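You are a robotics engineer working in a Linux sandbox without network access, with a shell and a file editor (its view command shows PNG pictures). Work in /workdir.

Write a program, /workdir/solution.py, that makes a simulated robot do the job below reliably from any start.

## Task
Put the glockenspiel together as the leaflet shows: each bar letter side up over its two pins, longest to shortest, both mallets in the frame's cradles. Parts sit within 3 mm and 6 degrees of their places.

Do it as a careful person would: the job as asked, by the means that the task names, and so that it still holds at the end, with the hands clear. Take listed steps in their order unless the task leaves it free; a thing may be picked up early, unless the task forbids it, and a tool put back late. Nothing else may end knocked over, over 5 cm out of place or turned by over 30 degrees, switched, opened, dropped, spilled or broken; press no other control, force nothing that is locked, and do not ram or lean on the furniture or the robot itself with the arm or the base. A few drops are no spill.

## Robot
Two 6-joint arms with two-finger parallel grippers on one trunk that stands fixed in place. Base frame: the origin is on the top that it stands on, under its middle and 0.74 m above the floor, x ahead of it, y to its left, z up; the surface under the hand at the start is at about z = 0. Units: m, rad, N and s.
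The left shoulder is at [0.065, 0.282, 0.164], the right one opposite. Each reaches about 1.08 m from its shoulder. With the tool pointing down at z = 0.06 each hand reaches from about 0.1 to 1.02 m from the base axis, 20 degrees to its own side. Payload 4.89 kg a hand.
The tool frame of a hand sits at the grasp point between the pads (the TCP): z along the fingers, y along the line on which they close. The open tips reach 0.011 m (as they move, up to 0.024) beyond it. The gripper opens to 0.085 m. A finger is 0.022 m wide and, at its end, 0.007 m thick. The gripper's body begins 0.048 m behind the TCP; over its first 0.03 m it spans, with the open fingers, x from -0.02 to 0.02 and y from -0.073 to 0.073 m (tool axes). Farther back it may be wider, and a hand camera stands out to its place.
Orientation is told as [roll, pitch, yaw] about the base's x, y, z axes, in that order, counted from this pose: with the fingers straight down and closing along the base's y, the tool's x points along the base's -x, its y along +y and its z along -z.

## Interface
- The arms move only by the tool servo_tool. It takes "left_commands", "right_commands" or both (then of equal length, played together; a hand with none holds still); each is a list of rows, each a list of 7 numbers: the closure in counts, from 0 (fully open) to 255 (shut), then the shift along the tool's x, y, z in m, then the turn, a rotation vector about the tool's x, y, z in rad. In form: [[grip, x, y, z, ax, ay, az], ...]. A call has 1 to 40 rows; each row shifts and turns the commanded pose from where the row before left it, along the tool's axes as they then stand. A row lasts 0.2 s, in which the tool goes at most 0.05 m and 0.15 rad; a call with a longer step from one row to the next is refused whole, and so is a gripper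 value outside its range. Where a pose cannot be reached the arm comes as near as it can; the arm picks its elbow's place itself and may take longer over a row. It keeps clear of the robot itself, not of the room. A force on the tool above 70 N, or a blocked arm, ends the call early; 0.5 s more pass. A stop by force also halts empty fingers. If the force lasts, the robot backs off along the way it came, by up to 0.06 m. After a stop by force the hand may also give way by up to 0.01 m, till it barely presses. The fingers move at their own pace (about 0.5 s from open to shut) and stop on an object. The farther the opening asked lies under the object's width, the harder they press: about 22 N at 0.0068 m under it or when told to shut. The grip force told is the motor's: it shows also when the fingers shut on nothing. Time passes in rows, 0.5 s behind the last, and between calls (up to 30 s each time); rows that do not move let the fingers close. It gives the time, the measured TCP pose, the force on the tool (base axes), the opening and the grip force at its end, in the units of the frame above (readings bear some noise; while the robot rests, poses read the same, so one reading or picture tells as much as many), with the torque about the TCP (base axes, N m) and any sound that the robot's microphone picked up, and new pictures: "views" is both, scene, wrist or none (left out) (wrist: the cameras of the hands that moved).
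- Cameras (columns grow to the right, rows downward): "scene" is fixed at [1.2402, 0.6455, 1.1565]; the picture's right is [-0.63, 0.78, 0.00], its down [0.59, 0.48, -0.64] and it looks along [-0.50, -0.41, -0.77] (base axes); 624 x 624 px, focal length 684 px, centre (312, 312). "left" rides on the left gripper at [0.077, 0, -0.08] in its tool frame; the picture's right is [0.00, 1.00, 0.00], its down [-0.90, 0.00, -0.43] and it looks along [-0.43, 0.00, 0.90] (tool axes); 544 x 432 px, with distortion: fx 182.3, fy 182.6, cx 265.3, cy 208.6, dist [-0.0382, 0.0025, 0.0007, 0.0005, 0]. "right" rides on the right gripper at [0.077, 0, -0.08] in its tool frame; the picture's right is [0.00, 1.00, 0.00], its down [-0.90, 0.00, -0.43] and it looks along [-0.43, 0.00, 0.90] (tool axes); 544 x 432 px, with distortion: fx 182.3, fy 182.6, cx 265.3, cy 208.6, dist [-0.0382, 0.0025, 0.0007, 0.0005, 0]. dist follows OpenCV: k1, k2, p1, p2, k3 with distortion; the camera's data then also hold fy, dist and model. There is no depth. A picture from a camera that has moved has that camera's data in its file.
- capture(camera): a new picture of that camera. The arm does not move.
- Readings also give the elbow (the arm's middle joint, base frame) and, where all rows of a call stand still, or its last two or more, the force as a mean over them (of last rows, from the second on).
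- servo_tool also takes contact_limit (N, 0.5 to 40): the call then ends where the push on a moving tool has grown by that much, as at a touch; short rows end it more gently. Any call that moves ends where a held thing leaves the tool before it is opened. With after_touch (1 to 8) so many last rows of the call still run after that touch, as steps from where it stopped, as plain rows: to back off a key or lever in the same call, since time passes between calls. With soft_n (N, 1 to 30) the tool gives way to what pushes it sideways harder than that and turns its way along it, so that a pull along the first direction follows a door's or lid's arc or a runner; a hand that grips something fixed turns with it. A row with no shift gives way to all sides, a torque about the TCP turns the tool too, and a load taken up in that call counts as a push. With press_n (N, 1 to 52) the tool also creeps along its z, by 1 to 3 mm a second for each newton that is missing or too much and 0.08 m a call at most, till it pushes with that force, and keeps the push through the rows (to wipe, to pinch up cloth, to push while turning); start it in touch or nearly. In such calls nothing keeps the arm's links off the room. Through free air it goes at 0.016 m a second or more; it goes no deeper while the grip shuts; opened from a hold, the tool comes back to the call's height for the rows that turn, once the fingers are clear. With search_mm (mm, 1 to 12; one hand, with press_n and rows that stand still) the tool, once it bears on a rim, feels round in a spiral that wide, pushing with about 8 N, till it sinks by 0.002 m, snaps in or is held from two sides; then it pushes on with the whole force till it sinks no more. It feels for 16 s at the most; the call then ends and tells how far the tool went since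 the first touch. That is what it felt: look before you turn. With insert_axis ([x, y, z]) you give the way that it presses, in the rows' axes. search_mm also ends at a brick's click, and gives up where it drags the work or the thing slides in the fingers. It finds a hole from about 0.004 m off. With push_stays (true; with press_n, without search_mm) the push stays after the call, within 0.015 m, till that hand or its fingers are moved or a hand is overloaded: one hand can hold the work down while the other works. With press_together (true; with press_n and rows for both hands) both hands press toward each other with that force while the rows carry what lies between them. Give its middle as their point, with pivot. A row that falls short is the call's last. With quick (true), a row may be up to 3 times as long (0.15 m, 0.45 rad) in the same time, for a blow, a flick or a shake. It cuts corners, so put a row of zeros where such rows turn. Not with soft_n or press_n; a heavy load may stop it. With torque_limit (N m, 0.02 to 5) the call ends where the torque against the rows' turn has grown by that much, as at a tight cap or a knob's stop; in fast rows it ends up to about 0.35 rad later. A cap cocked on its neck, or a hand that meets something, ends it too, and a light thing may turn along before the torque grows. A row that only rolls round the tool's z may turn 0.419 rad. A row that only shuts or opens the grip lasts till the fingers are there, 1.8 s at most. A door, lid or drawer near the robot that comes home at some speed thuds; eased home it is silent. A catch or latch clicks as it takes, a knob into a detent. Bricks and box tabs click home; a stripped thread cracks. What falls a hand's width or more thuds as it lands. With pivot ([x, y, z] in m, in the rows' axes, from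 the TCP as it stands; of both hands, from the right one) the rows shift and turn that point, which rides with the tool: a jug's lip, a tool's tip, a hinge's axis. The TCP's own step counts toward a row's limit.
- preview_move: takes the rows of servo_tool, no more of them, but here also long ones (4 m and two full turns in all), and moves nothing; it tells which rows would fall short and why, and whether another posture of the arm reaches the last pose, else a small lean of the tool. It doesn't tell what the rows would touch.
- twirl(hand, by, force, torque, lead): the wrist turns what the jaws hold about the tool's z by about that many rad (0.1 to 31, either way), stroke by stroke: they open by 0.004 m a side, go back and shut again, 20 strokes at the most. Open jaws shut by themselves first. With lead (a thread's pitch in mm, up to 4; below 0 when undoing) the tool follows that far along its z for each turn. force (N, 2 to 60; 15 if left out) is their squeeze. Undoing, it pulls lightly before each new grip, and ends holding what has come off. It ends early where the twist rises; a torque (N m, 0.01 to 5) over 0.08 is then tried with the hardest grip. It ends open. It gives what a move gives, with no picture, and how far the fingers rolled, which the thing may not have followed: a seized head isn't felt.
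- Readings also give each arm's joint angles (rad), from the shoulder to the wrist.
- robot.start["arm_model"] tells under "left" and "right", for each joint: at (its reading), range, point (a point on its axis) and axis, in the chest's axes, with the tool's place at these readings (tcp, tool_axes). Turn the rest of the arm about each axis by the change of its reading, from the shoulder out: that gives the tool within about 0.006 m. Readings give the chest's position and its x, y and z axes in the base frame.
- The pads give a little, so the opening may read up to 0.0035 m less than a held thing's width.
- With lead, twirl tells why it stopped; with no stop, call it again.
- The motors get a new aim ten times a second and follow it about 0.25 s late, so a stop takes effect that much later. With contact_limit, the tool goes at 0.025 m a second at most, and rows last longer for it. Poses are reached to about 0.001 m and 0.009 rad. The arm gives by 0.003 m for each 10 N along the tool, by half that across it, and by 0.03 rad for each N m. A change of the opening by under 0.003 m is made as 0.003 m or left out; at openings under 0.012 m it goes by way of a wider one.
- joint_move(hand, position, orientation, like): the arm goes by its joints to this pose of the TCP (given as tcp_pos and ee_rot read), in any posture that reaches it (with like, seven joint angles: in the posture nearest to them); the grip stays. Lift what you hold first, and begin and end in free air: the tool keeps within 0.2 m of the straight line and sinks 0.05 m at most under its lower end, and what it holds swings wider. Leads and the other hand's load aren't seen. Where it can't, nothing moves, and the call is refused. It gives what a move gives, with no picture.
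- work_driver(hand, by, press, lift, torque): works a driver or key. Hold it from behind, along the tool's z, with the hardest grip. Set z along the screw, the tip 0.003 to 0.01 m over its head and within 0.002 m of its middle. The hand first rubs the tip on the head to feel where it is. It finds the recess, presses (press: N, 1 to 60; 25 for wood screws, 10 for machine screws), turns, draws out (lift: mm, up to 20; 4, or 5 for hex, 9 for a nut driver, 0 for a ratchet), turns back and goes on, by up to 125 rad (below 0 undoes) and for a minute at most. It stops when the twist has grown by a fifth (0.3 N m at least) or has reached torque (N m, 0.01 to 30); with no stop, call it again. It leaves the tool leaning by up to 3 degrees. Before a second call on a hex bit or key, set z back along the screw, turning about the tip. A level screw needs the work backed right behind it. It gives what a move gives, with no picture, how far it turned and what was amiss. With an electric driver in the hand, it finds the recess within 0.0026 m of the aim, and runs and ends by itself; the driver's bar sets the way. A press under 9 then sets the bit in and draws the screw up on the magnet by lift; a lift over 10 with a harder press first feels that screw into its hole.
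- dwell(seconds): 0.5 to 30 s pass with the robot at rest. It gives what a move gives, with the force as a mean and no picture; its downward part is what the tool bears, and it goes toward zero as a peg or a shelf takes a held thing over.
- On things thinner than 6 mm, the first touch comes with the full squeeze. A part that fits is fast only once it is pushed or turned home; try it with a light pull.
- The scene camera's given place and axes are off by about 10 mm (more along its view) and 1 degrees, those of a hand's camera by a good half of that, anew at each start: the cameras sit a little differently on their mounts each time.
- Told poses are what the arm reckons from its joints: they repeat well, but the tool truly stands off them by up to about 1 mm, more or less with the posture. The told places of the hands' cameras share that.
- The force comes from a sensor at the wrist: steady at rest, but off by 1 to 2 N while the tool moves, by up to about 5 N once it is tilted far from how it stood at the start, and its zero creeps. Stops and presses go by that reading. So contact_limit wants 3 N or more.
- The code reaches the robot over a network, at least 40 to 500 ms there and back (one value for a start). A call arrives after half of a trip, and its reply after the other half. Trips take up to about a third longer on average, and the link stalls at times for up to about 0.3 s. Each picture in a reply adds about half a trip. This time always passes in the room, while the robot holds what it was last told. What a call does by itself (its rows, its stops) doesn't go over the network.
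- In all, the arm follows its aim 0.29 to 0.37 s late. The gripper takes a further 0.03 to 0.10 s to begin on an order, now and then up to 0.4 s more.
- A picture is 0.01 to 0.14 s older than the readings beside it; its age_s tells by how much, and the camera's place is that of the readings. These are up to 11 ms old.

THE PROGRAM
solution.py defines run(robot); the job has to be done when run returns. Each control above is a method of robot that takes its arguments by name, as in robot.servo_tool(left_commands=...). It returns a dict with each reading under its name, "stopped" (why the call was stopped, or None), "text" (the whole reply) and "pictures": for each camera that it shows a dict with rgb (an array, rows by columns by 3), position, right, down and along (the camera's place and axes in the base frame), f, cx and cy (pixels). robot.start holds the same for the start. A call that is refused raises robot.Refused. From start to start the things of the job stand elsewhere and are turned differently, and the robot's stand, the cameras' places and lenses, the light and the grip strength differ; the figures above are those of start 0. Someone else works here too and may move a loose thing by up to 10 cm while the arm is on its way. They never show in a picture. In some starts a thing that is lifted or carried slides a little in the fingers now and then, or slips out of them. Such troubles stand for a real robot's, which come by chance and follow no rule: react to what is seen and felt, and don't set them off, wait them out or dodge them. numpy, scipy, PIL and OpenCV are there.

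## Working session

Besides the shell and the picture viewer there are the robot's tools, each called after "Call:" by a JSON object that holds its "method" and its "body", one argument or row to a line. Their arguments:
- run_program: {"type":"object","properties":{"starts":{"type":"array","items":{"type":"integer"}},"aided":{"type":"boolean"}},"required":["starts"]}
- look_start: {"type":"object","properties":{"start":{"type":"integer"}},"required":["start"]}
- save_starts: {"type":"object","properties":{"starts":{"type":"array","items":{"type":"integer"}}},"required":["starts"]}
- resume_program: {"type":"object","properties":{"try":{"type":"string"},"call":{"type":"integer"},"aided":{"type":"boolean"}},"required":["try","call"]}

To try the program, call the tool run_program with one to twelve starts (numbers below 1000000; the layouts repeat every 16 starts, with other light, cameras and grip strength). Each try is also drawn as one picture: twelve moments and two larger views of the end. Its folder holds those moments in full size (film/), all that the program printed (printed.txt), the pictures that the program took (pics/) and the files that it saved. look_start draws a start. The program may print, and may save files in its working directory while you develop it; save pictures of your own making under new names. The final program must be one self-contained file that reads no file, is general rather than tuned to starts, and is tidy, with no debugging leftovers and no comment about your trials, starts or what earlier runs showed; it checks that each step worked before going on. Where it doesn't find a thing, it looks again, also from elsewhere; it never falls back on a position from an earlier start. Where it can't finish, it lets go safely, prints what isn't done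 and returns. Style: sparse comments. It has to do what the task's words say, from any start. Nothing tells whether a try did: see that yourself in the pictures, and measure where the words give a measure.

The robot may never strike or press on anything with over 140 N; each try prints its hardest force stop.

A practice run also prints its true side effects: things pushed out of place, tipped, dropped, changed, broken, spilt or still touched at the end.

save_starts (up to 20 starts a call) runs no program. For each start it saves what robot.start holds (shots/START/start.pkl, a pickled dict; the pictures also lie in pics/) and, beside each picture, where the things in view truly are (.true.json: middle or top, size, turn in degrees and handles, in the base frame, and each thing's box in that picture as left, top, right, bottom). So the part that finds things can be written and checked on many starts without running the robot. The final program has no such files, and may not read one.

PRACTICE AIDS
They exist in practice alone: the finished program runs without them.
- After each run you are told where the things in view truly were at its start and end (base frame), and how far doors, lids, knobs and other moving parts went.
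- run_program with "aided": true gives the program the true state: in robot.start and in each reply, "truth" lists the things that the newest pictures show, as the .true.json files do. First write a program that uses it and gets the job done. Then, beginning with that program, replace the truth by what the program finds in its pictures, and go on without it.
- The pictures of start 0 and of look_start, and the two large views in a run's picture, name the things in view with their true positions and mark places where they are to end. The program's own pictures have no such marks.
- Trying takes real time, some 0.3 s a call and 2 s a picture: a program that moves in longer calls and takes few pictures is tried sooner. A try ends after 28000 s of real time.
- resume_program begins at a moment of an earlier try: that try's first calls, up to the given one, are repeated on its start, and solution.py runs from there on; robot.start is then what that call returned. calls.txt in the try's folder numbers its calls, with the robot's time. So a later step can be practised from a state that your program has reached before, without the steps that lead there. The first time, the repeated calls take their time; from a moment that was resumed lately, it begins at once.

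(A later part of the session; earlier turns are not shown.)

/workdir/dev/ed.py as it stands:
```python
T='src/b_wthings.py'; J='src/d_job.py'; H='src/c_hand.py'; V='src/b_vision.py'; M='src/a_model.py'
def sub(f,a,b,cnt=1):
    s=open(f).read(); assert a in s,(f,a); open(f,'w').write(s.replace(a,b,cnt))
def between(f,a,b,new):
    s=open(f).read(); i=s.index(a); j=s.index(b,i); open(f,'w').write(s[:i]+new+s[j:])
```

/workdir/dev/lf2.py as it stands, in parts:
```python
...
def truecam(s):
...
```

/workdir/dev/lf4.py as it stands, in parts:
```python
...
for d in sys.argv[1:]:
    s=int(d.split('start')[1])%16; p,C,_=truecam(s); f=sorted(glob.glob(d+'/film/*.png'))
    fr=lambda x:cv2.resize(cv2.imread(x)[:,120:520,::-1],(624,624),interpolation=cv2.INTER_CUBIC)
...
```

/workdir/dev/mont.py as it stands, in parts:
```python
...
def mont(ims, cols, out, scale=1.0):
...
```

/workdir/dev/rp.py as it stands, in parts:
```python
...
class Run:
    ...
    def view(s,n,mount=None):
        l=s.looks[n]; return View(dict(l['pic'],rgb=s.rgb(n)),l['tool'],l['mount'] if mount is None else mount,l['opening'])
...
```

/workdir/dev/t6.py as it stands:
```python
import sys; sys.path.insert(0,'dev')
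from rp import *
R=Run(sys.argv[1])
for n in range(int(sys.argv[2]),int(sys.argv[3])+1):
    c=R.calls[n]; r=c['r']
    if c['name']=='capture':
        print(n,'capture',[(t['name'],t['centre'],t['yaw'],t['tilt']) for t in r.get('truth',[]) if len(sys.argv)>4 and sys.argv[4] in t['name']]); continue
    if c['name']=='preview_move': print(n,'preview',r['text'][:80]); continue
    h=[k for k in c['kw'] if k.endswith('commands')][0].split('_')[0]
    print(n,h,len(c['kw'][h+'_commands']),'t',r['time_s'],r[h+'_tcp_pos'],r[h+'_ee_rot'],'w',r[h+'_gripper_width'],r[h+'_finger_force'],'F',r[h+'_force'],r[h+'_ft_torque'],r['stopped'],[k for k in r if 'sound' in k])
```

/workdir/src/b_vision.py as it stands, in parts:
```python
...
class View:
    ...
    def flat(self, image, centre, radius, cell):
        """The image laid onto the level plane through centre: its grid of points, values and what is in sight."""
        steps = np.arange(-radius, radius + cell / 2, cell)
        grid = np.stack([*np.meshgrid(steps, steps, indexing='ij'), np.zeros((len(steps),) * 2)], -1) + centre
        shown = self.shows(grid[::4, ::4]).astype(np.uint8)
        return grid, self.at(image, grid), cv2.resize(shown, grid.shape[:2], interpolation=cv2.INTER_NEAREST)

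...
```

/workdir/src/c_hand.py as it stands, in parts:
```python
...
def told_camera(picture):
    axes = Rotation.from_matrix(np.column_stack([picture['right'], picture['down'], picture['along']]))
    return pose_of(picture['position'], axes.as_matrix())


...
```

View /workdir/v/a.png

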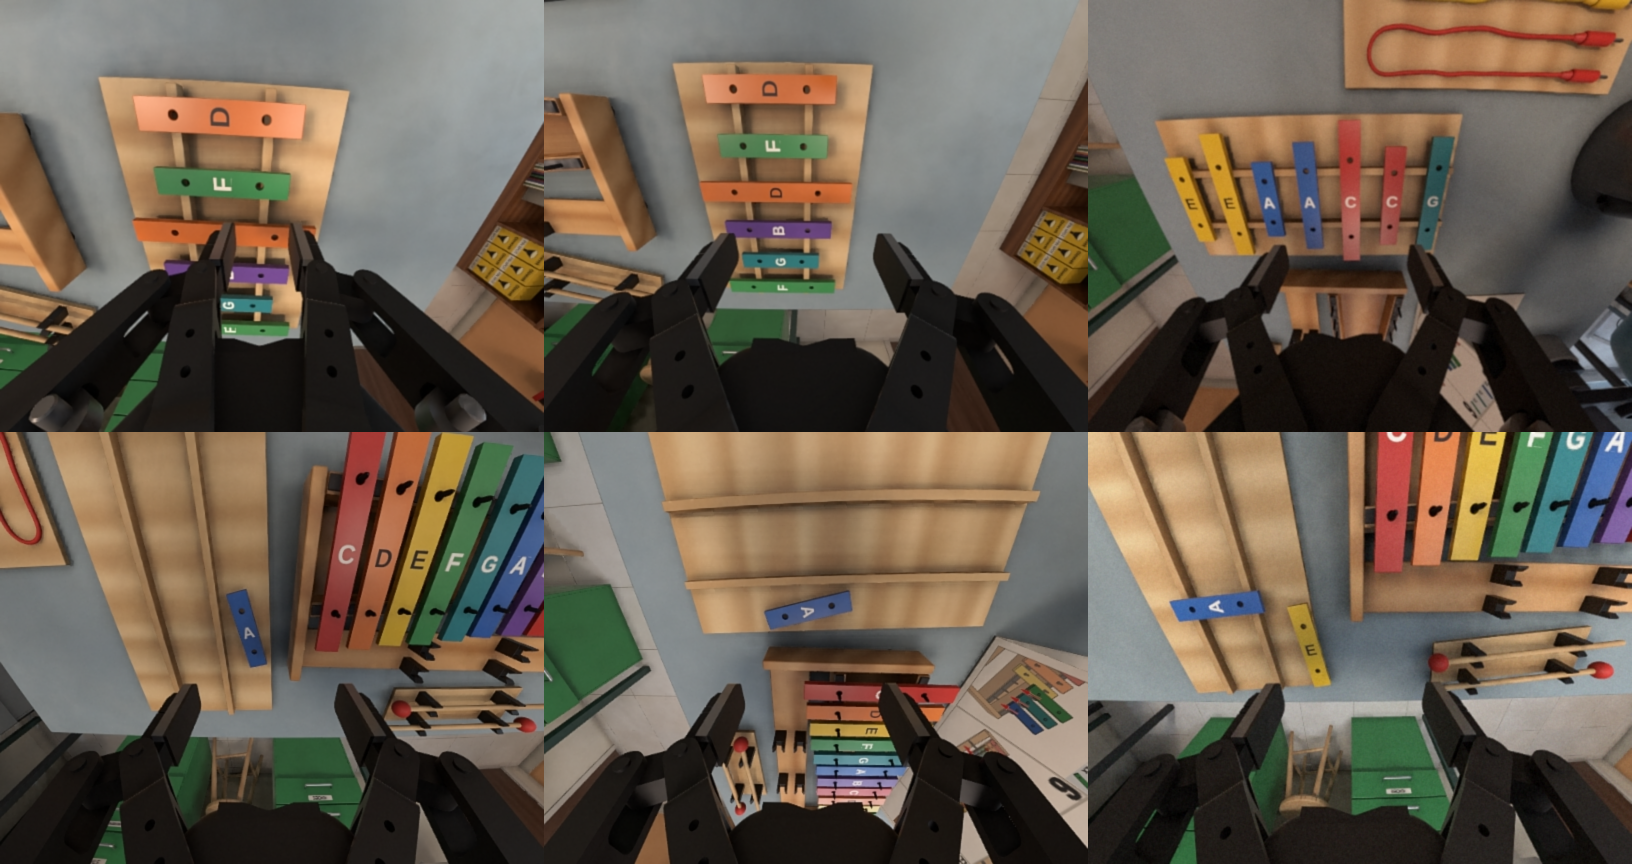

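```bash
cd /workdir; grep -v "astray\|letter" runs/016_start46/notes.txt | sed -n 1,14p | cut -c1-220; python dev/t6.py 16:46 21 25 "long red"| cut -c1-150
```

```text
[9] mount [  6.2  -2.7 -14.4  -0.4  -4.3   3.7] 22 0.058 [ 0.1  0.  -0.1  0.1  0.1 -0.  -0.1]
[18] mount [ 0.8 11.   1.  -7.7 11.8 -9. ] 20 0.061 [ 0.1 -0.1 -0.   0.1  0.1 -0.3]
[21] frame [([0.4012, -0.0326, -0.0004], (-0.03), [{'felt': (383, 416), 'pin': (124, 192), 'cradle': (175, 180)}]), ([0.4007, -0.0441, 0.0024], (-0.03), [{'felt': (295, 416), 'pin': (13, 192), 'cradle': (0, 174)}]), ([0.
[21] long red bar
[21]   grasp left 0.0 0.0 0.014 0.036 0.024
[24]   glance 0.0 [-2.3  1.8 -0.9 -0.6 10.5 10.3]
[27] frame [([0.4016, -0.0323, -0.0004], (-0.03), [{'felt': (390, 416), 'pin': (141, 200), 'cradle': (166, 174)}]), ([0.4012, -0.0415, 0.0019], (-0.029), [{'felt': (335, 416), 'pin': (25, 192), 'cradle': (3, 174)}]), ([0
[34]   survey long red bar []
[37]   search long red bar [[0.416, -0.37, 0.024], [0.392, -0.364, 0.019], [0.367, -0.327, 0.02], [0.392, -0.379, 0.018]]
[43]   survey long red bar [((1.0), [0.4161, -0.3702, 0.0232], (1.571), (-0.001), (-0.02)), ((1.0), [0.4161, -0.3702, 0.0231], (1.571), (-0.001), (-0.04)), ((1.0), [0.416, -0.3702, 0.0232], (1.571), (-0.002), (0.0))]
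[43]   grasp right -0.04 0.0 0.014 0.036 -0.001
[49]   held 0.9 [ 0.8 -0.1  0.5 -0.   1.4 -0. ]
[49]   refit [ 0.2  0.2  0.5  0.2 -2.2 -0.9] [{'felt': (147, 220), 'pin': (79, 102), 'cradle': (86, 100)}]
[53]   grasp right 0.0 0.0 0.009 0.036 0.0
21 capture [('long red tone bar', [0.416, -0.37, 0.023], -180.0, 0)]
22 right 13 t 73.3 [0.4794, -0.3196, 0.4998] [0.002, 0.002, 0.0] w 0.0851 0.2 F [0.2, -0.2, -0.3] [0.03, 0.01, 0.0] None []
23 left 12 t 76.7 [0.4419, 0.3826, 0.0832] [0.002, 0.0, 0.043] w 0.0357 0.1 F [0.0, -0.8, 0.4] [0.12, -0.01, 0.02] None []
24 capture [('long red tone bar', [0.416, -0.37, 0.023], -180.0, 0)]
25 left 12 t 80.8 [0.4796, 0.3204, 0.5001] [-0.002, 0.0, 0.002] w 0.0357 0.1 F [-0.6, -0.6, -0.8] [0.09, -0.08, -0.01] None []
```

```bash
cd /workdir; cp -r src dev/src_v2; cat > /tmp/a.py <<'E'
import sys; sys.path.insert(0,'dev')
from rp import *
R=Run('16:46'); ims=[]
for n,c,z in ((43,(0.48,-0.37,0),0.02),(43,(0.48,-0.37,0),0.008),(32,(0.49,0.35,0),0.02)):
    v=R.view(n); g,im,_=v.flat(v.rgb,np.array([c[0],c[1],z]),0.2,0.0008); im=im[...,::-1].clip(0,255).astype(np.uint8).copy()
    for k in range(-20,21):
        p=250+round(k*12.5); cv2.line(im,(p,0),(p,12 if k%5==0 else 6),(0,0,0)); cv2.line(im,(0,p),(12 if k%5==0 else 6,p),(0,0,0))
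    ims.append(im)
mont(ims,3,'v/a.png',1)
E
python /tmp/a.py; python - <<'E'
import sys; sys.path.insert(0,'dev')
from ed import *
sub('dev/lf4.py',"s=int(d.split('start')[1])%16; p,C,_=truecam(s);","s=int(d.split('start')[1])%16; p=json.load(open(d+'/pics/000_scene.json')); C=told_camera(p);")
E
python dev/lf4.py runs/016_* | cut -c6-
```

```text
016_start32 score 0.77 0.96 moved mm [17.  1.] turn -4.3
016_start33 score 0.45 0.92 moved mm [21.  4.] turn -5.5
016_start34 score 0.73 0.86 moved mm [1. 1.] turn -0.0
016_start37 score 0.74 0.92 moved mm [18. -0.] turn 4.6
016_start38 score 0.58 0.84 moved mm [36.  2.] turn -10.1
016_start39 score 0.50 0.92 moved mm [27.  7.] turn -6.8
016_start40 score 0.58 0.89 moved mm [7. 3.] turn 1.8
016_start42 score 0.42 0.94 moved mm [-2. -1.] turn -0.6
016_start43 score 0.54 0.91 moved mm [12. -0.] turn -2.8
016_start45 score 0.62 0.91 moved mm [ 1. -2.] turn 0.4
016_start46 score 0.66 0.76 moved mm [-2.  0.] turn -0.6
016_start47 score 0.53 0.80 moved mm [7. 8.] turn 1.6
```

```bash
cd /workdir && wc -l src/*.py && cat src/a_model.py src/b_vision.py
```

```text
  166 src/a_model.py
  168 src/b_vision.py
  249 src/b_wthings.py
  101 src/c_hand.py
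  429 src/d_job.py
 1113 total
"""Assembles the glockenspiel: 13 bars over their pins, then both mallets into the cradles."""
from collections import namedtuple
from itertools import combinations, product

import cv2
import numpy as np
from scipy.optimize import least_squares
from scipy.spatial.transform import Rotation

# Sizes in m. The frame's x runs from the bars to the cradles, its y from long bars to short ones.
BAR_LENGTHS = 0.1733 * 2 ** (-np.array([0, 2, 4, 5, 7, 9, 11, 12, 14, 16, 17, 19, 21]) / 24)
BAR_WIDTH, BAR_HEIGHT, BAR_PITCH = 0.022, 0.006, 0.030
HOLE_AT, HOLE_RADIUS = 0.276, 0.0032
FELT_TOP, PIN_TOP, PIN_RADIUS = 0.0445, 0.061, 0.002
BOARD_BAR_Z = 0.023
CRADLE_X, CRADLE_Y, CRADLE_FLOOR, CRADLE_TOP = (0.0909, 0.1219), 0.060, 0.029, 0.040
MALLET_HALF, HEAD_AT, HEAD_RADIUS, SHAFT_RADIUS = 0.115, 0.104, 0.0108, 0.0032

# Hue in degrees where each paint begins, is full, stays full and ends; in the order of the notes.
PAINTS = {
    'red': (-30, -15, 9, 17), 'orange': (9, 17, 24, 38), 'yellow': (32, 40, 58, 75),
    'green': (65, 85, 142, 162), 'teal': (142, 162, 192, 208), 'blue': (198, 212, 240, 258),
    'purple': (240, 258, 305, 335),
}
LETTERS = ('.###. ####. ##### ##### .###. ..#.. ####.',
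           '#...# #...# #.... #.... #.... .#.#. #...#',
           '#.... #...# ####. ####. #.### .#.#. ####.',
           '#...# #...# #.... #.... #...# ##### #...#',
           '.###. ####. ##### #.... .###. #...# ####.')

Box = namedtuple('Box', 'pose half')
Marks = namedtuple('Marks', 'points tangents normals inner group')
Edges = namedtuple('Edges', 'view points pixels normals group found')
Fit = namedtuple('Fit', 'pose support')
SPOKES = np.array([(np.cos(a), np.sin(a), 0) for a in np.arange(16) * np.pi / 8])


# ---------------------------------------------------------------- geometry

def pose_of(position=(0, 0, 0), axes=np.eye(3)):
    pose = np.eye(4)
    pose[:3, :3], pose[:3, 3] = axes, position
    return pose


def motion(x=0.0, y=0.0, z=0.0, rx=0.0, ry=0.0, rz=0.0):
    return pose_of((x, y, z), Rotation.from_rotvec([rx, ry, rz]).as_matrix())


def motion_between(a, b):
    step = inverse(a) @ b
    return np.r_[step[:3, 3], Rotation.from_matrix(step[:3, :3]).as_rotvec()]


def inverse(pose):
    return pose_of(-pose[:3, :3].T @ pose[:3, 3], pose[:3, :3].T)


def carry(pose, points):
    return np.asarray(points, float) @ pose[:3, :3].T + pose[:3, 3]


def apart(a, b):
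    return np.linalg.norm(a[:3, 3] - b[:3, 3])


def heading(pose):
    return np.arctan2(pose[1, 0], pose[0, 0])


def levelled(pose):
    return motion(*pose[:3, 3], rz=heading(pose))


def raised(pose, height):
    return motion(z=max(height - pose[2, 3], 0)) @ pose


def turned(pose, rotation):
    """The pose turned on the spot by a rotation vector in base axes."""
    return pose_of(pose[:3, 3], Rotation.from_rotvec(rotation).as_matrix() @ pose[:3, :3])


def unit(vectors):
    return vectors / np.maximum(np.linalg.norm(vectors, axis=-1, keepdims=True), 1e-12)


def span(x, y, z):
    limits = np.array([x, y, z], float)
    return Box(pose_of(limits.mean(1)), np.abs(limits[:, 1] - limits[:, 0]) / 2)


def placed(pose, boxes):
    return [Box(pose @ box.pose, box.half) for box in boxes]


def overlap(a, b):
    if apart(a.pose, b.pose) > np.linalg.norm(a.half) + np.linalg.norm(b.half):
        return False
    first, second = a.pose[:3, :3].T, b.pose[:3, :3].T
    axes = np.vstack([first, second, np.cross(first[:, None], second).reshape(-1, 3)])
    reach = np.abs(axes @ first.T) @ a.half + np.abs(axes @ second.T) @ b.half
    return (np.abs(axes @ (a.pose - b.pose)[:3, 3]) <= reach + 1e-9).all()


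def blocked(boxes, eye, points, through=False):
    """Which sight lines from the eye meet a box before their point (or anywhere, with through)."""
    hit = np.zeros(points.shape[:-1], bool)
    for box in boxes:
        origin = carry(inverse(box.pose), eye)
        ray = (points - eye) @ box.pose[:3, :3] + 1e-12
        a, b = (-box.half - origin) / ray, (box.half - origin) / ray
        enter, leave = np.minimum(a, b).max(-1), np.maximum(a, b).min(-1)
        hit |= (enter < leave) & (leave > 0) & (through | (enter < 0.995))
    return hit


def marks_of(points, tangents, normals, depth, group):
    """Outline points; the thing's own colour is taken depth behind each."""
    points = np.array(points, float).reshape(-1, 3)
    tangents, normals = (np.broadcast_to(v, points.shape).astype(float) for v in (tangents, normals))
    return Marks(points, tangents, normals, points - depth * normals, np.full(len(points), group))


def silhouette(box, eye, spacing, group):
    origin, axes = carry(inverse(box.pose), eye), box.pose[:3, :3]
    parts = []
    for k in np.flatnonzero(box.half > 0.004):
        i, j, room = (k + 1) % 3, (k + 2) % 3, box.half[k] - 0.002
        for si, sj in product((1, -1), repeat=2):
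            if (origin[i] * si > box.half[i]) != (origin[j] * sj > box.half[j]):
                edge = np.zeros((int(2 * room / spacing) + 2, 3))
                edge[:, i], edge[:, j] = si * box.half[i], sj * box.half[j]
                edge[:, k] = np.linspace(-room, room, len(edge))
                normals = unit(np.cross(np.eye(3)[k], edge - origin))
                normals *= np.sign((normals * edge).sum(1))[:, None]
                parts.append(marks_of(carry(box.pose, edge), axes[:, k], normals @ axes.T, 0.002, group))
    return parts


def joined(parts):
    return Marks(*(np.concatenate(column) for column in zip(*parts)))


def chosen(marks, keep):
    return Marks(*(column[keep] for column in marks))


def tip_reach(opening):
    """How far the fingertips lie beyond the TCP; the fingers swing on an arc."""
    return np.sqrt(0.0567 ** 2 - (opening / 2 - 0.0055) ** 2) - 0.0320


def lowest_tip(tool, opening):
    return carry(tool, list(product((-0.011, 0.011), (-opening / 2, opening / 2), [tip_reach(opening)])))[:, 2].min()


def gripper_boxes(opening):
    tip, inside = tip_reach(opening), opening / 2
    boxes = [span((-0.038, 0.038), (-0.04, 0.04), (-0.15, -0.075)),
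             span((-0.02, 0.02), (-0.073, 0.073), (-0.078, -0.048))]
    for side in (-1, 1):
        boxes += [span((-0.011, 0.011), (side * inside, side * (inside + 0.008)), (tip - 0.018, tip)),
                  span((-0.012, 0.012), (side * inside, side * (inside + 0.014)), (tip - 0.04, tip - 0.018)),
                  span((-0.02, 0.02), (side * inside, side * (inside + 0.035)), (-0.048, tip - 0.04))]
    return boxes


# ---------------------------------------------------------------- pictures

class View:
    """One picture of a hand camera, with the tool's pose and the fingers that hide parts of it."""

    def __init__(self, picture, tool, mount, opening):
        self.rgb = cv2.GaussianBlur(picture['rgb'].astype(np.float32), (0, 0), 0.5)
        self.hsv = cv2.cvtColor(cv2.GaussianBlur(self.rgb, (0, 0), 0.8) / 255, cv2.COLOR_RGB2HSV)
        self.focal = np.array([picture['f'], picture.get('fy', picture['f'])])
        self.centre = np.array([picture['cx'], picture['cy']])
        self.lens = np.array(picture.get('dist', np.zeros(5)), float)
        self.tool = tool
        self.hand = placed(tool, gripper_boxes(opening))
        self.remount(mount)

    def remount(self, mount):
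        self.camera = self.tool @ mount
        self.eye = self.camera[:3, 3]
        self.spots = None

    def project(self, points):
        q = (points - self.eye) @ self.camera[:3, :3]
        depth = np.maximum(q[..., 2], 0.3 * np.hypot(q[..., 0], q[..., 1]) + 1e-6)
        x, y = q[..., 0] / depth, q[..., 1] / depth
        k1, k2, p1, p2, k3 = self.lens
        r2 = x * x + y * y
        gain = 1 + r2 * (k1 + r2 * (k2 + r2 * k3))
        return np.stack([x * gain + 2 * p1 * x * y + p2 * (r2 + 2 * x * x),
                         y * gain + p1 * (r2 + 2 * y * y) + 2 * p2 * x * y], -1) * self.focal + self.centre

    def shows(self, points, hiding=()):
        pixels = self.project(points)
        inside = ((pixels > 3) & (pixels < np.array(self.rgb.shape[1::-1]) - 4)).all(-1)
        return inside & ~blocked(self.hand + list(hiding), self.eye, points)

    def at(self, image, points):
        return sample(image, self.project(points))

    def flat(self, image, centre, radius, cell):
        """The image laid onto the level plane through centre: its grid of points, values and what is in sight."""
        steps = np.arange(-radius, radius + cell / 2, cell)
        grid = np.stack([*np.meshgrid(steps, steps, indexing='ij'), np.zeros((len(steps),) * 2)], -1) + centre
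        shown = self.shows(grid[::4, ::4]).astype(np.uint8)
        return grid, self.at(image, grid), cv2.resize(shown, grid.shape[:2], interpolation=cv2.INTER_NEAREST)

    def paint(self, name):
        """How much each pixel looks like that paint, from 0 to 1."""
        limits = np.array(PAINTS[name], float)
        hue = (self.hsv[..., 0] - limits.mean() + 180) % 360 - 180 + limits.mean()
        return (np.interp(hue, limits, [0, 1, 1, 0]) * np.interp(self.hsv[..., 1], [0.08, 0.3], [0, 1])
                * np.interp(self.hsv[..., 2], [0.08, 0.18], [0, 1])).astype(np.float32)

    def darkness(self):
        value = self.hsv[..., 2]
        relative = value / (cv2.GaussianBlur(value, (0, 0), 10) + 0.01)
        return np.interp(relative, [0.5, 0.95], [1, 0]).astype(np.float32)

    def dark_spots(self):
        """Where rays to hole-sized dark spots meet the bars' usual height, and how dark each is."""
        if self.spots is None:
            radius = min(1.5 * self.eye[2], 0.45)
            grid, value, shown = self.flat(np.log(self.rgb.max(-1) + 10), np.r_[self.eye[:2], 0.026], radius, 0.001)
            smooth = cv2.GaussianBlur(value, (0, 0), 1.2)
            ring = np.min([np.roll(smooth, step, (0, 1)) for step in
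                           ((7, 0), (-7, 0), (0, 7), (0, -7), (5, 5), (5, -5), (-5, 5), (-5, -5))], 0)
            depth = (ring - cv2.GaussianBlur(value, (0, 0), 1.8)) * shown
            peaks = (depth >= cv2.dilate(depth, np.ones((9, 9), np.uint8))) & (depth > 0.06)
            best = np.argsort(-depth[peaks])[:150]
            self.spots = grid[peaks][best], depth[peaks][best]
        return self.spots


def sample(image, pixels):
    flat = pixels.reshape(-1, 2).astype(np.float32)
    rows = np.resize(flat, (len(flat) // 1024 + 1, 1024, 2))
    values = cv2.remap(image, rows, None, cv2.INTER_LINEAR, borderMode=cv2.BORDER_REPLICATE)
    return values.reshape(-1, *image.shape[2:])[:len(flat)].reshape(pixels.shape[:-1] + image.shape[2:])


def match_stencil(view, image, stencil, size, centre, radius, turns, count, cell=0.002):
    """The best level poses of a stencil(x, y) of weights, in the plane through centre."""
    grid, plane, shown = view.flat(image, centre, radius + size, cell)
    steps = np.arange(-round(size / cell), round(size / cell) + 1) * cell
    x, y = np.meshgrid(steps, steps, indexing='ij')
    best, best_turn = np.full(plane.shape, -np.inf, np.float32), np.zeros(plane.shape)
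    for turn in turns:
        weights = stencil(x * np.cos(turn) + y * np.sin(turn), y * np.cos(turn) - x * np.sin(turn))
        up, down = np.maximum(weights, 0), np.maximum(-weights, 0)
        kernel = (up / up.sum() - down / down.sum()).astype(np.float32)
        score = cv2.filter2D(plane * shown, -1, kernel, borderType=cv2.BORDER_CONSTANT)
        best_turn[score > best] = turn
        best = np.maximum(best, score)
    best[np.linalg.norm(grid - centre, axis=-1) > radius] = 0
    found = []
    while len(found) < count and best.max() > 0.1:
        peak = np.unravel_index(best.argmax(), best.shape)
        found.append(motion(*grid[peak], rz=best_turn[peak]))
        best[np.linalg.norm(grid - grid[peak], axis=-1) < 0.02] = 0
    return found


# ---------------------------------------------------------------- fitting outlines to edges

def find_edges(view, thing, pose, reach, hiding=()):
    """For each visible mark of the thing, the picture's edge across it within reach pixels."""
    marks = thing.marks(carry(inverse(pose), view.eye))
    points, normals = carry(pose, marks.points), marks.normals @ pose[:3, :3].T
    keep = view.shows(points, hiding) & view.shows(points + 0.002 * normals, hiding)
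    marks, points, normals = chosen(marks, keep), points[keep], normals[keep]
    pixels = view.project(points)
    along = view.project(points + 1e-4 * marks.tangents @ pose[:3, :3].T) - pixels
    across = unit(along[:, ::-1] * [-1, 1])
    across *= np.sign((across * (view.project(points + 1e-4 * normals) - pixels)).sum(1))[:, None]
    offsets = np.arange(-reach - 1, reach + 1.01, 0.25)
    strips = sample(view.rgb, pixels[:, None] + across[:, None] * offsets[:, None])
    level = thing.unlike(strips, view.at(view.rgb, carry(pose, marks.inner))[:, None])
    slope = level[:, 4:] - level[:, :-4]
    before, middle, after = slope[:, :-2], slope[:, 1:-1], slope[:, 2:]
    offsets = offsets[3:-3]
    merit = (middle * (middle >= before) * (middle >= after) * (middle > thing.faintest)
             * np.exp(-0.5 * (offsets / reach) ** 2) / (1 + 8 * level[:, 1:-5]))
    pick = np.arange(len(points)), merit.argmax(1)
    bend = np.minimum(before[pick] - 2 * middle[pick] + after[pick], -1e-9)
    offset = offsets[pick[1]] + np.clip(0.125 * (before[pick] - after[pick]) / bend, -0.2, 0.2)
    return Edges(view, marks.points, pixels + across * offset[:, None], across, marks.group, merit[pick] > 0)


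def misfit(edges, pose):
    gap = edges.view.project(carry(pose, edges.points)) - edges.pixels
    return (gap * edges.normals).sum(1) * edges.found


def fit_outline(views, thing, guess, slack, reaches=(4, 3, 2, 1.5, 1.5), hiding=()):
    """Moves the guess onto the pictures' edges; slack is its uncertainty along and about its own axes."""
    def errors(step):
        return np.concatenate([misfit(e, guess @ motion(*step)) for e in edges])

    slack, change = np.array(slack, float), np.zeros(6)
    for reach in reaches:
        edges = [find_edges(view, thing, guess @ motion(*change), reach, hiding) for view in views]
        for _ in range(3):
            error = errors(change)
            slopes = np.column_stack([(errors(change + 1e-6 * axis) - error) / 1e-6 for axis in np.eye(6)])
            weighted = slopes.T / (1 + (error / (0.3 * reach)) ** 2)
            change -= np.linalg.solve(weighted @ slopes + np.diag(slack ** -2.0),
                                      weighted @ error + change / slack ** 2)
    pose = guess @ motion(*change)
    return Fit(pose, [support_of(e, pose, thing.groups) for e in edges])


def support_of(edges, pose, groups):
    """For each group of marks, how many lie on an edge and how many are in sight."""
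    good = (np.abs(misfit(edges, pose)) < 0.8) & edges.found
    return {name: (int(good[edges.group == name].sum()), int((edges.group == name).sum())) for name in groups}


def share(support, *groups):
    good, seen = np.sum([support[name] for name in groups], 0)
    return good / max(seen, 1)


def unlike_colour(strips, inner):
    """Distance from the thing's own colour, in which mere shading counts less."""
    shade = ((strips - inner) * unit(inner)).sum(-1)
    distance = np.sqrt(np.maximum(((strips - inner) ** 2).sum(-1) - 0.5 * shade ** 2, 0))
    return distance / (np.linalg.norm(inner, axis=-1) + 20)
```

```bash
cd /workdir && cat src/b_wthings.py src/c_hand.py
```

```text
# ---------------------------------------------------------------- the things

class Frame:
    groups = ('felt', 'pin', 'cradle')
    faintest = 0.025

    def __init__(self):
        self.pose = None
        self.pins = np.array([[side * HOLE_AT * length, BAR_PITCH * (k - 6), 0]
                              for k, length in enumerate(BAR_LENGTHS) for side in (-1, 1)])
        self.felts = [Box(motion(side * 0.0359, 0, FELT_TOP - 0.001, rz=side * 0.059), np.array([0.005, 0.2003, 0.001]))
                      for side in (-1, 1)]
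        self.cradles = []
        for x, y in product(CRADLE_X, (-CRADLE_Y, CRADLE_Y)):
            self.cradles += placed(motion(x, y), [
                span((-0.009, 0.009), (-0.005, 0.005), (0.0095, CRADLE_FLOOR)),
                span((-0.009, -0.0045), (-0.005, 0.005), (CRADLE_FLOOR, CRADLE_TOP)),
                span((0.0045, 0.009), (-0.005, 0.005), (CRADLE_FLOOR, CRADLE_TOP))])
        self.wood = [Box(felt.pose @ motion(z=-FELT_TOP / 2), np.array([0.006, 0.2, FELT_TOP / 2 - 0.001]))
                     for felt in self.felts]
        self.wood += [span((-0.059, 0.133), (-0.212, -0.2), (0, 0.04)), span((-0.036, 0.133), (0.2, 0.212), (0, 0.04)),
                      span((0.08, 0.133), (-0.2, 0.2), (0, 0.0095))]
        self.boxes = self.felts + self.cradles + self.wood + [
            Box(motion(x, y, PIN_TOP - 0.01), np.array([PIN_RADIUS, PIN_RADIUS, 0.01])) for x, y, _ in self.pins]

    @staticmethod
    def stencil(x, y):
        off = np.abs(np.abs(x) - 0.0359 + 0.059 * y)
        felts = (np.abs(y) < 0.2) * ((off < 0.005) - 1.0 * (off > 0.008) * (off < 0.016))
        return felts - 4.0 * (np.abs(np.abs(y) - 0.208) < 0.005) * (off < 0.005)

    def marks(self, eye):
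        marks = joined([part for box in self.felts for part in silhouette(box, eye, 0.004, 'felt')]
                       + [part for box in self.cradles for part in silhouette(box, eye, 0.003, 'cradle')])
        unseen = blocked(self.wood, eye, marks.points)
        for gap in (0.0003, 0.002):
            unseen |= blocked(self.felts + self.cradles, eye, marks.points + gap * marks.normals, through=True)
        parts = [chosen(marks, ~unseen)]
        pins = self.pins[np.linalg.norm((self.pins - eye)[:, :2], axis=1) > 0.03]
        sideways = unit(np.cross([0, 0, 1], pins - eye))
        for height, normals in product((0.049, 0.0525, 0.0545, 0.0565), (sideways, -sideways)):
            parts.append(marks_of(pins + [0, 0, height] + PIN_RADIUS * normals, (0, 0, 1), normals, PIN_RADIUS, 'pin'))
        return joined(parts)

    @staticmethod
    def unlike(strips, inner):
        light = strips.mean(-1) / 255
        return light - light.min(1, keepdims=True)


class Part:
    """Seat is its place in the frame, pose where it was measured, lead where to look, source where it first lay."""
    faintest = 0.015
    unlike = staticmethod(unlike_colour)
    pose = lead = source = None


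class Bar(Part):
    """Its x runs along it toward the top of its letter, its z out of the lettered face."""
    groups = ('side', 'end', 'hole', 'other hole')
    depths = (0.014, 0.009, 0.005, 0.0035)
    entered, tip_floor, slacken = 0.0148, FELT_TOP + BAR_HEIGHT - 0.002, 0.0035
    leeway = (0.003, 0.003, 0.005)

    def __init__(self, slot):
        self.paint = list(PAINTS)[slot % 7]
        self.name = f"{'long' if slot < 7 else 'short'} {self.paint} bar"
        self.half = np.array([BAR_LENGTHS[slot], BAR_WIDTH, BAR_HEIGHT]) / 2
        self.hole = HOLE_AT * BAR_LENGTHS[slot]
        self.holes = self.bearings = np.array([(side * self.hole, 0, self.half[2]) for side in (-1, 1)])
        self.boxes = [Box(np.eye(4), self.half)]
        self.seat = motion(0, BAR_PITCH * (slot - 6), FELT_TOP + self.half[2], rz=np.pi)
        self.ink = np.pad([[cell == '#' for cell in row.split()[slot % 7]] for row in LETTERS], 1).astype(float)
        self.ink *= -1 if self.paint in ('orange', 'yellow') else 1

    def handle(self):
        """The middle of the face that lies uppermost, and the bar's width across it."""
        quarter = max(range(4), key=lambda k: (self.pose @ motion(rx=k * np.pi / 2))[2, 2])
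        width, height = (BAR_HEIGHT, BAR_WIDTH) if quarter % 2 else (BAR_WIDTH, BAR_HEIGHT)
        return self.pose @ motion(rx=quarter * np.pi / 2) @ motion(z=height / 2), width

    def marks(self, eye):
        length, width, top = self.half * (1, 1, np.sign(eye[2]))
        along = np.arange(0.010, length - 0.002, 0.004)
        parts = []
        for side, name in ((1, 'hole'), (-1, 'other hole')):
            parts += [
                marks_of([(x, side * width, top) for x in (*along, *-along)], (1, 0, 0), (0, side, 0), 0.0035, 'side'),
                marks_of([(side * length, y, top) for y in np.linspace(-0.008, 0.008, 7)], (0, 1, 0), (side, 0, 0),
                         0.0035, 'end'),
                marks_of([side * self.hole, 0, top] + HOLE_RADIUS * SPOKES, np.cross(SPOKES, (0, 0, 1)), -SPOKES,
                         0.0035, name)]
        return joined(parts)

    def colours(self, view, pose):
        """Colours at spots spread over the face that the view shows."""
        top = self.half[2] * np.sign(carry(inverse(pose), view.eye)[2])
        spots = carry(pose, list(product(np.linspace(-0.9, 0.9, 14) * self.half[0], (-0.007, 0.007), [top])))
        return view.at(view.rgb, spots[view.shows(spots)])

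    def painted(self, colours):
        if len(colours) < 8:
            return False
        vivid = colours[np.argsort(colours.min(1) / (colours.max(1) + 1))[:len(colours) // 2]]
        hue, saturation, _ = cv2.cvtColor(np.median(vivid, 0)[None, None] / 255, cv2.COLOR_RGB2HSV)[0, 0]
        first, full, last_full, last = PAINTS[self.paint]
        return saturation > 0.12 and (hue - (first + full) / 2) % 360 < (last + last_full - first - full) / 2

    def credit(self, view, pose, support):
        """How well a fit bears this bar out, from 0 to 1."""
        if support['side'][1] < 16 or not self.painted(self.colours(view, pose)):
            return 0.0
        holes = sorted(min(support[name][0] / 12, 1) for name in ('hole', 'other hole'))
        return (share(support, 'side') + min(support['end'][0] / 12, 1) + 1.3 * holes[0] + 0.7 * holes[1]) / 4

    def guesses(self, view, pitch=0.0):
        """Poses that pairs of dark spots with this paint between them suggest, the likeliest first."""
        spots, depth = view.dark_spots()
        rays = (spots - view.eye) / (view.eye[2] - spots[:, 2:])
        i, j = np.triu_indices(len(spots), 1)
        rise, run = 2 * self.hole * np.sin(pitch), 2 * self.hole * np.cos(pitch)
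        spread, skew = (rays[i] - rays[j])[:, :2], rise * rays[j, :2]
        square, mixed = (spread ** 2).sum(1), (spread * skew).sum(1)
        drop = (mixed + np.sqrt(np.abs(mixed ** 2 - square * ((skew ** 2).sum(1) - run ** 2)))) / square
        first, second = view.eye + rays[i] * drop[:, None], view.eye + rays[j] * (drop + rise)[:, None]
        found = []
        for n in np.flatnonzero(np.abs((first + second)[:, 2] / 2 - 0.03) < 0.05):
            pose = motion(*(first[n] + second[n]) / 2, rz=np.arctan2(*(first[n] - second[n])[1::-1]))
            pose = pose @ motion(ry=-pitch) @ motion(z=-self.half[2])
            colours = self.colours(view, pose)
            if self.painted(colours):
                mottle = np.linalg.norm(colours - np.median(colours, 0), axis=1).mean() / (colours.mean() + 10)
                found.append((min(depth[i[n]], depth[j[n]], 0.5) / (mottle + 0.1), pose))
        return [pose for _, pose in sorted(found, key=lambda entry: -entry[0])]

    def starts(self, views):
        """Guesses for a bar that may lie any way."""
        return [guess @ motion(rx=roll) for view in views for pitch in (0, -0.15, 0.15, -0.3, 0.3)
                for guess in self.guesses(view, pitch)[:2] for roll in (0, -0.5, 0.5)]

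    def lettering(self, view, pose):
        """How well the view shows the letter where this pose has it, from -1 to 1."""
        steps = np.arange(3, -4, -1)
        cells = carry(pose, list(product(steps * 0.0028 - 0.0003, steps * 0.0025, [self.half[2]])))
        shown = view.shows(cells)
        if shown.sum() < 30 or unit(carry(inverse(pose), view.eye))[2] < 0.25:
            return 0.0
        light, ink = np.log(view.at(view.rgb, cells[shown]).mean(1) + 10), self.ink.ravel()[shown]
        return np.mean((light - light.mean()) * (ink - ink.mean())) / np.hypot(light.std(), 0.03) / ink.std()

    def oriented(self, views, pose):
        """Of the four poses with the same outline, the one that agrees with the letter or the blank face seen."""
        twins = [pose @ motion(rx=roll) @ motion(rz=turn) for roll, turn in product((0, np.pi), repeat=2)]
        scores = [max(self.lettering(view, twin) for view in views) for twin in twins]
        note('    letter', np.round(scores, 2))  # dev
        if max(scores) > 0.45:
            return twins[np.argmax(scores)]
        return min(twins, key=lambda twin: max(unit(carry(inverse(twin), view.eye))[2] for view in views))

    def choose(self, views, rated, seat):
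        return self.oriented(views, rated[0][1])


class Mallet(Part):
    """Its x runs along the shaft toward the head."""
    groups = ('head', 'shaft')
    depths = (0.017, 0.011, 0.0055)
    entered, tip_floor, slacken = 0.006, 0.012, 0.006
    bearings, leeway = np.array([[HEAD_AT, 0, 0]]), (0.0022, 0.0035, 0.0042)
    boxes = [span((-MALLET_HALF, HEAD_AT), *[(-SHAFT_RADIUS, SHAFT_RADIUS)] * 2),
             Box(motion(HEAD_AT), np.full(3, HEAD_RADIUS))]

    def __init__(self, cradle):
        self.name = f"{('inner', 'outer')[cradle]} mallet"
        self.seat = motion(CRADLE_X[cradle], 0, CRADLE_FLOOR + SHAFT_RADIUS, rz=(cradle - 0.5) * np.pi)

    def handle(self):
        """The top of the shaft where the mallet balances, and its width."""
        return self.pose @ motion(0.025, 0, SHAFT_RADIUS), 2 * SHAFT_RADIUS

    @staticmethod
    def stencil(x, y):
        off = np.hypot(x, y)
        return (off < 0.009) - 1.5 * (off > 0.016) * (off < 0.022)

    @staticmethod
    def marks(eye):
        sight = np.array([HEAD_AT, 0, 0]) - eye
        lean, sight = min(HEAD_RADIUS / np.linalg.norm(sight), 0.9), unit(sight)
        sideways = unit(np.cross(sight, (1, 0, 0)))
        spokes = SPOKES @ np.array([sideways, np.cross(sight, sideways), sight])
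        spokes = spokes[(spokes[:, 0] > 0) | (np.abs(spokes @ sideways) > 0.5)]
        normals = spokes * np.sqrt(1 - lean ** 2) - sight * lean
        parts = [marks_of([HEAD_AT, 0, 0] + HEAD_RADIUS * normals, np.cross(spokes, sight), normals, 0.003, 'head')]
        axis = np.arange(-0.11, 0.082, 0.005)[:, None] * [1, 0, 0]
        return joined(parts + [marks_of(axis + SHAFT_RADIUS * normal, (1, 0, 0), normal, 0.002, 'shaft')
                               for normal in (sideways, -sideways)])

    @staticmethod
    def credit(view, pose, support):
        inner = carry(pose, [HEAD_AT, 0, 0] + 0.006 * SPOKES)
        if support['shaft'][1] < 16 or support['head'][1] < 8 or view.at(view.paint('red'), inner).mean() < 0.7:
            return 0.0
        return 0.72 * share(support, 'head') + 0.28 * min(share(support, 'shaft') / 0.8, 1)

    def heads(self, view):
        discs = match_stencil(view, view.paint('red'), self.stencil, 0.024, np.r_[view.eye[:2], 0.03],
                              min(1.5 * view.eye[2], 0.45), [0], 6)
        return [disc[:3, 3] for disc in discs]

    @staticmethod
    def from_head(views, head, pitches):
        """The pose with this head in which the views best show a pale stick running out of it."""
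        angles = list(product(np.radians(np.arange(0, 360, 0.75)), pitches))
        axes = Rotation.from_euler('ZY', angles).as_matrix()
        lines = np.array([[(x - HEAD_AT, y, 0) for x in np.arange(-0.11, 0.085, 0.005)] for y in (-0.006, 0, 0.006)])
        points = head + np.einsum('nij,abj->anbi', axes, lines)
        score = 0
        for view in views:
            left, middle, right = view.at(view.rgb, points)
            contrast = np.minimum(np.minimum(unlike_colour(left, middle), unlike_colour(right, middle)), 0.12)
            warm = (middle[..., 0] > 1.1 * middle[..., 2]) & (middle[..., 1] > 0.55 * middle[..., 0])
            mottle = np.minimum(unlike_colour(middle, np.median(middle, 1, keepdims=True)), 0.4)
            score = score + ((contrast * warm - 1.5 * mottle + 0.1) * view.shows(points[1])).mean(1)
        return pose_of(head, axes[np.argmax(score - 9 * (points[1, :, 0, 2] < -0.005))]) @ motion(-HEAD_AT)

    def guesses(self, view):
        return [self.from_head([view], head, [0]) for head in self.heads(view)]

    def starts(self, views):
        """Guesses from red discs on which two views agree."""
        rays = [(view.eye, unit(head - view.eye)) for view in views for head in self.heads(view)]
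        heads = []
        for (eye, ray), (other_eye, other_ray) in combinations(rays, 2):
            near, far = np.linalg.lstsq(np.column_stack([ray, -other_ray]), other_eye - eye, rcond=None)[0]
            head, other = eye + near * ray, other_eye + far * other_ray
            if np.linalg.norm(head - other) < 0.003 and 0 < head[2] < 0.09:
                if all(np.linalg.norm(head - known) > 0.006 for known in heads):
                    heads.append((head + other) / 2)
        return [self.from_head(views, head, np.arange(-0.3, 0.31, 0.03)) for head in heads]

    @staticmethod
    def choose(views, rated, seat):
        """Pale on pale wood, the shaft is easily mistaken: rather a level mallet, and one that points the right way."""
        _, pose = max(rated, key=lambda entry: entry[0] + 0.1 * (abs(entry[1][2, 0]) < 0.03)
                      + 0.3 * (entry[1][:3, 0] @ seat[:3, 0] > 0))
        return levelled(pose) @ motion(ry=-np.arcsin(pose[2, 0]))


# ---------------------------------------------------------------- the hands

DOWN = pose_of(axes=np.diag([-1.0, 1.0, -1.0]))
FULL_OPENING = 0.0852
WRIST_INSET = 0.134


def pointing_down(x, y, z, yaw=0.0):
    return motion(x, y, z, rz=yaw) @ DOWN


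def yaw_of(tool):
    return heading(tool @ DOWN)


def told_camera(picture):
    axes = Rotation.from_matrix(np.column_stack([picture['right'], picture['down'], picture['along']]))
    return pose_of(picture['position'], axes.as_matrix())


class Hand:
    def __init__(self, robot, side):
        self.robot, self.side, self.sign = robot, side, 1 if side == 'left' else -1
        self.base = np.array(robot.start['arm_model'][side]['point'][0][:2])
        self.read(robot.start)
        self.aim, self.grip = self.tool, 0
        self.told_mount = self.mount = inverse(self.tool) @ told_camera(robot.start['pictures'][side])

    def read(self, reply):
        axes = Rotation.from_euler('xyz', reply[f'{self.side}_ee_rot']).as_matrix()
        self.tool = pose_of(reply[f'{self.side}_tcp_pos'], axes) @ DOWN
        self.opening = reply[f'{self.side}_gripper_width']

    def play(self, steps, **options):
        rows = [[self.grip, *map(float, step)] for step in steps]
        reply = self.robot.servo_tool(**{f'{self.side}_commands': rows}, views='none', **options)
        self.read(reply)
        return reply['stopped'] is None

    def move(self, *poses, pace=0.04, **options):
        """Goes straight from pose to pose and tells whether it got there."""
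        steps = []
        for start, end in zip((self.aim, *poses), poses):
            way = motion_between(start, end)
            count = int(np.ceil(max(np.linalg.norm(way[:3]) / pace, np.linalg.norm(way[3:]) / 0.14) - 1e-3))
            stations = [start @ motion(*way * k / max(count, 1)) for k in range(count + 1)]
            steps += map(motion_between, stations, stations[1:])
        steps.append(np.zeros(6))
        free = all(self.play(steps[k:k + 40], **options) for k in range(0, len(steps), 40))
        off = motion_between(poses[-1], self.tool)
        arrived = free and np.linalg.norm(off[:3]) < 0.003 and np.linalg.norm(off[3:]) < 0.03
        if free and not arrived: note('   SHORT', np.round(off * 1000, 1), np.round(poses[-1][:3, 3], 3))  # dev
        self.aim = poses[-1] @ motion(*0.3 * off) if arrived else self.tool
        return arrived

    def rise(self, height, pace=0.01):
        return self.move(motion(z=height) @ self.aim, pace=pace)

    def swing(self, pose):
        """How far outward the shoulder turns when the tool points straight down at that place."""
        ahead, out = (pose[:2, 3] - self.base) * (1, self.sign)
        return np.arctan2(out, ahead) + np.arcsin(min(WRIST_INSET / np.hypot(ahead, out), 1))

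    def set_opening(self, width):
        """Takes effect with the next move."""
        self.grip = int(np.clip(round((FULL_OPENING - width) / FULL_OPENING * 255), 0, 255))

    def open_to(self, width):
        self.set_opening(width)
        self.play(np.zeros((3, 6)))

    def holds(self):
        return self.grip == 255 and self.opening > 0.003

    def look(self):
        picture = self.robot.capture(camera=self.side)['pictures'][self.side]
        axes = (told_camera(picture) @ inverse(self.told_mount))[:3, :3]
        return View(picture, pose_of(self.tool[:3, 3], axes), self.mount, self.opening)


def solve_mount(mount, sightings):
    """The camera's true place on the hand, from bars on their board that were fitted in several views."""
    bars = list(dict.fromkeys(bar for _, bar, _ in sightings))
    views = list(dict.fromkeys(view for view, _, _ in sightings))
    seen = [view.project(carry(pose, bar.holes)) for view, bar, pose in sightings]
    first = {bar: motion(*pose[:2, 3], BOARD_BAR_Z, rz=heading(pose)) for _, bar, pose in reversed(sightings)}

    def errors(x):
        for view in views:
            view.remount(mount @ motion(*x[:6]))
        poses = {bar: first[bar] @ motion(*step[:3], rz=step[3]) for bar, step in zip(bars, x[6:].reshape(-1, 4))}
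        gaps = [view.project(carry(poses[bar], bar.holes)) - pixels for (view, bar, _), pixels in zip(sightings, seen)]
        return np.r_[np.ravel(gaps), x[:6] / 0.1, x[8::4] / 0.002]

    rough = least_squares(errors, np.zeros(6 + 4 * len(bars)), loss='soft_l1', f_scale=0.5, x_scale=0.001)
    fine = least_squares(errors, rough.x, loss='cauchy', f_scale=0.3, x_scale=0.001)
    error = np.median(np.abs(errors(fine.x)[:4 * len(sightings)]))
    note('mount', np.round(fine.x[:6] * 1000, 1), len(sightings), round(error, 3), np.round(fine.x[8::4] * 1000, 1))  # dev
    return mount @ motion(*fine.x[:6]), error
```

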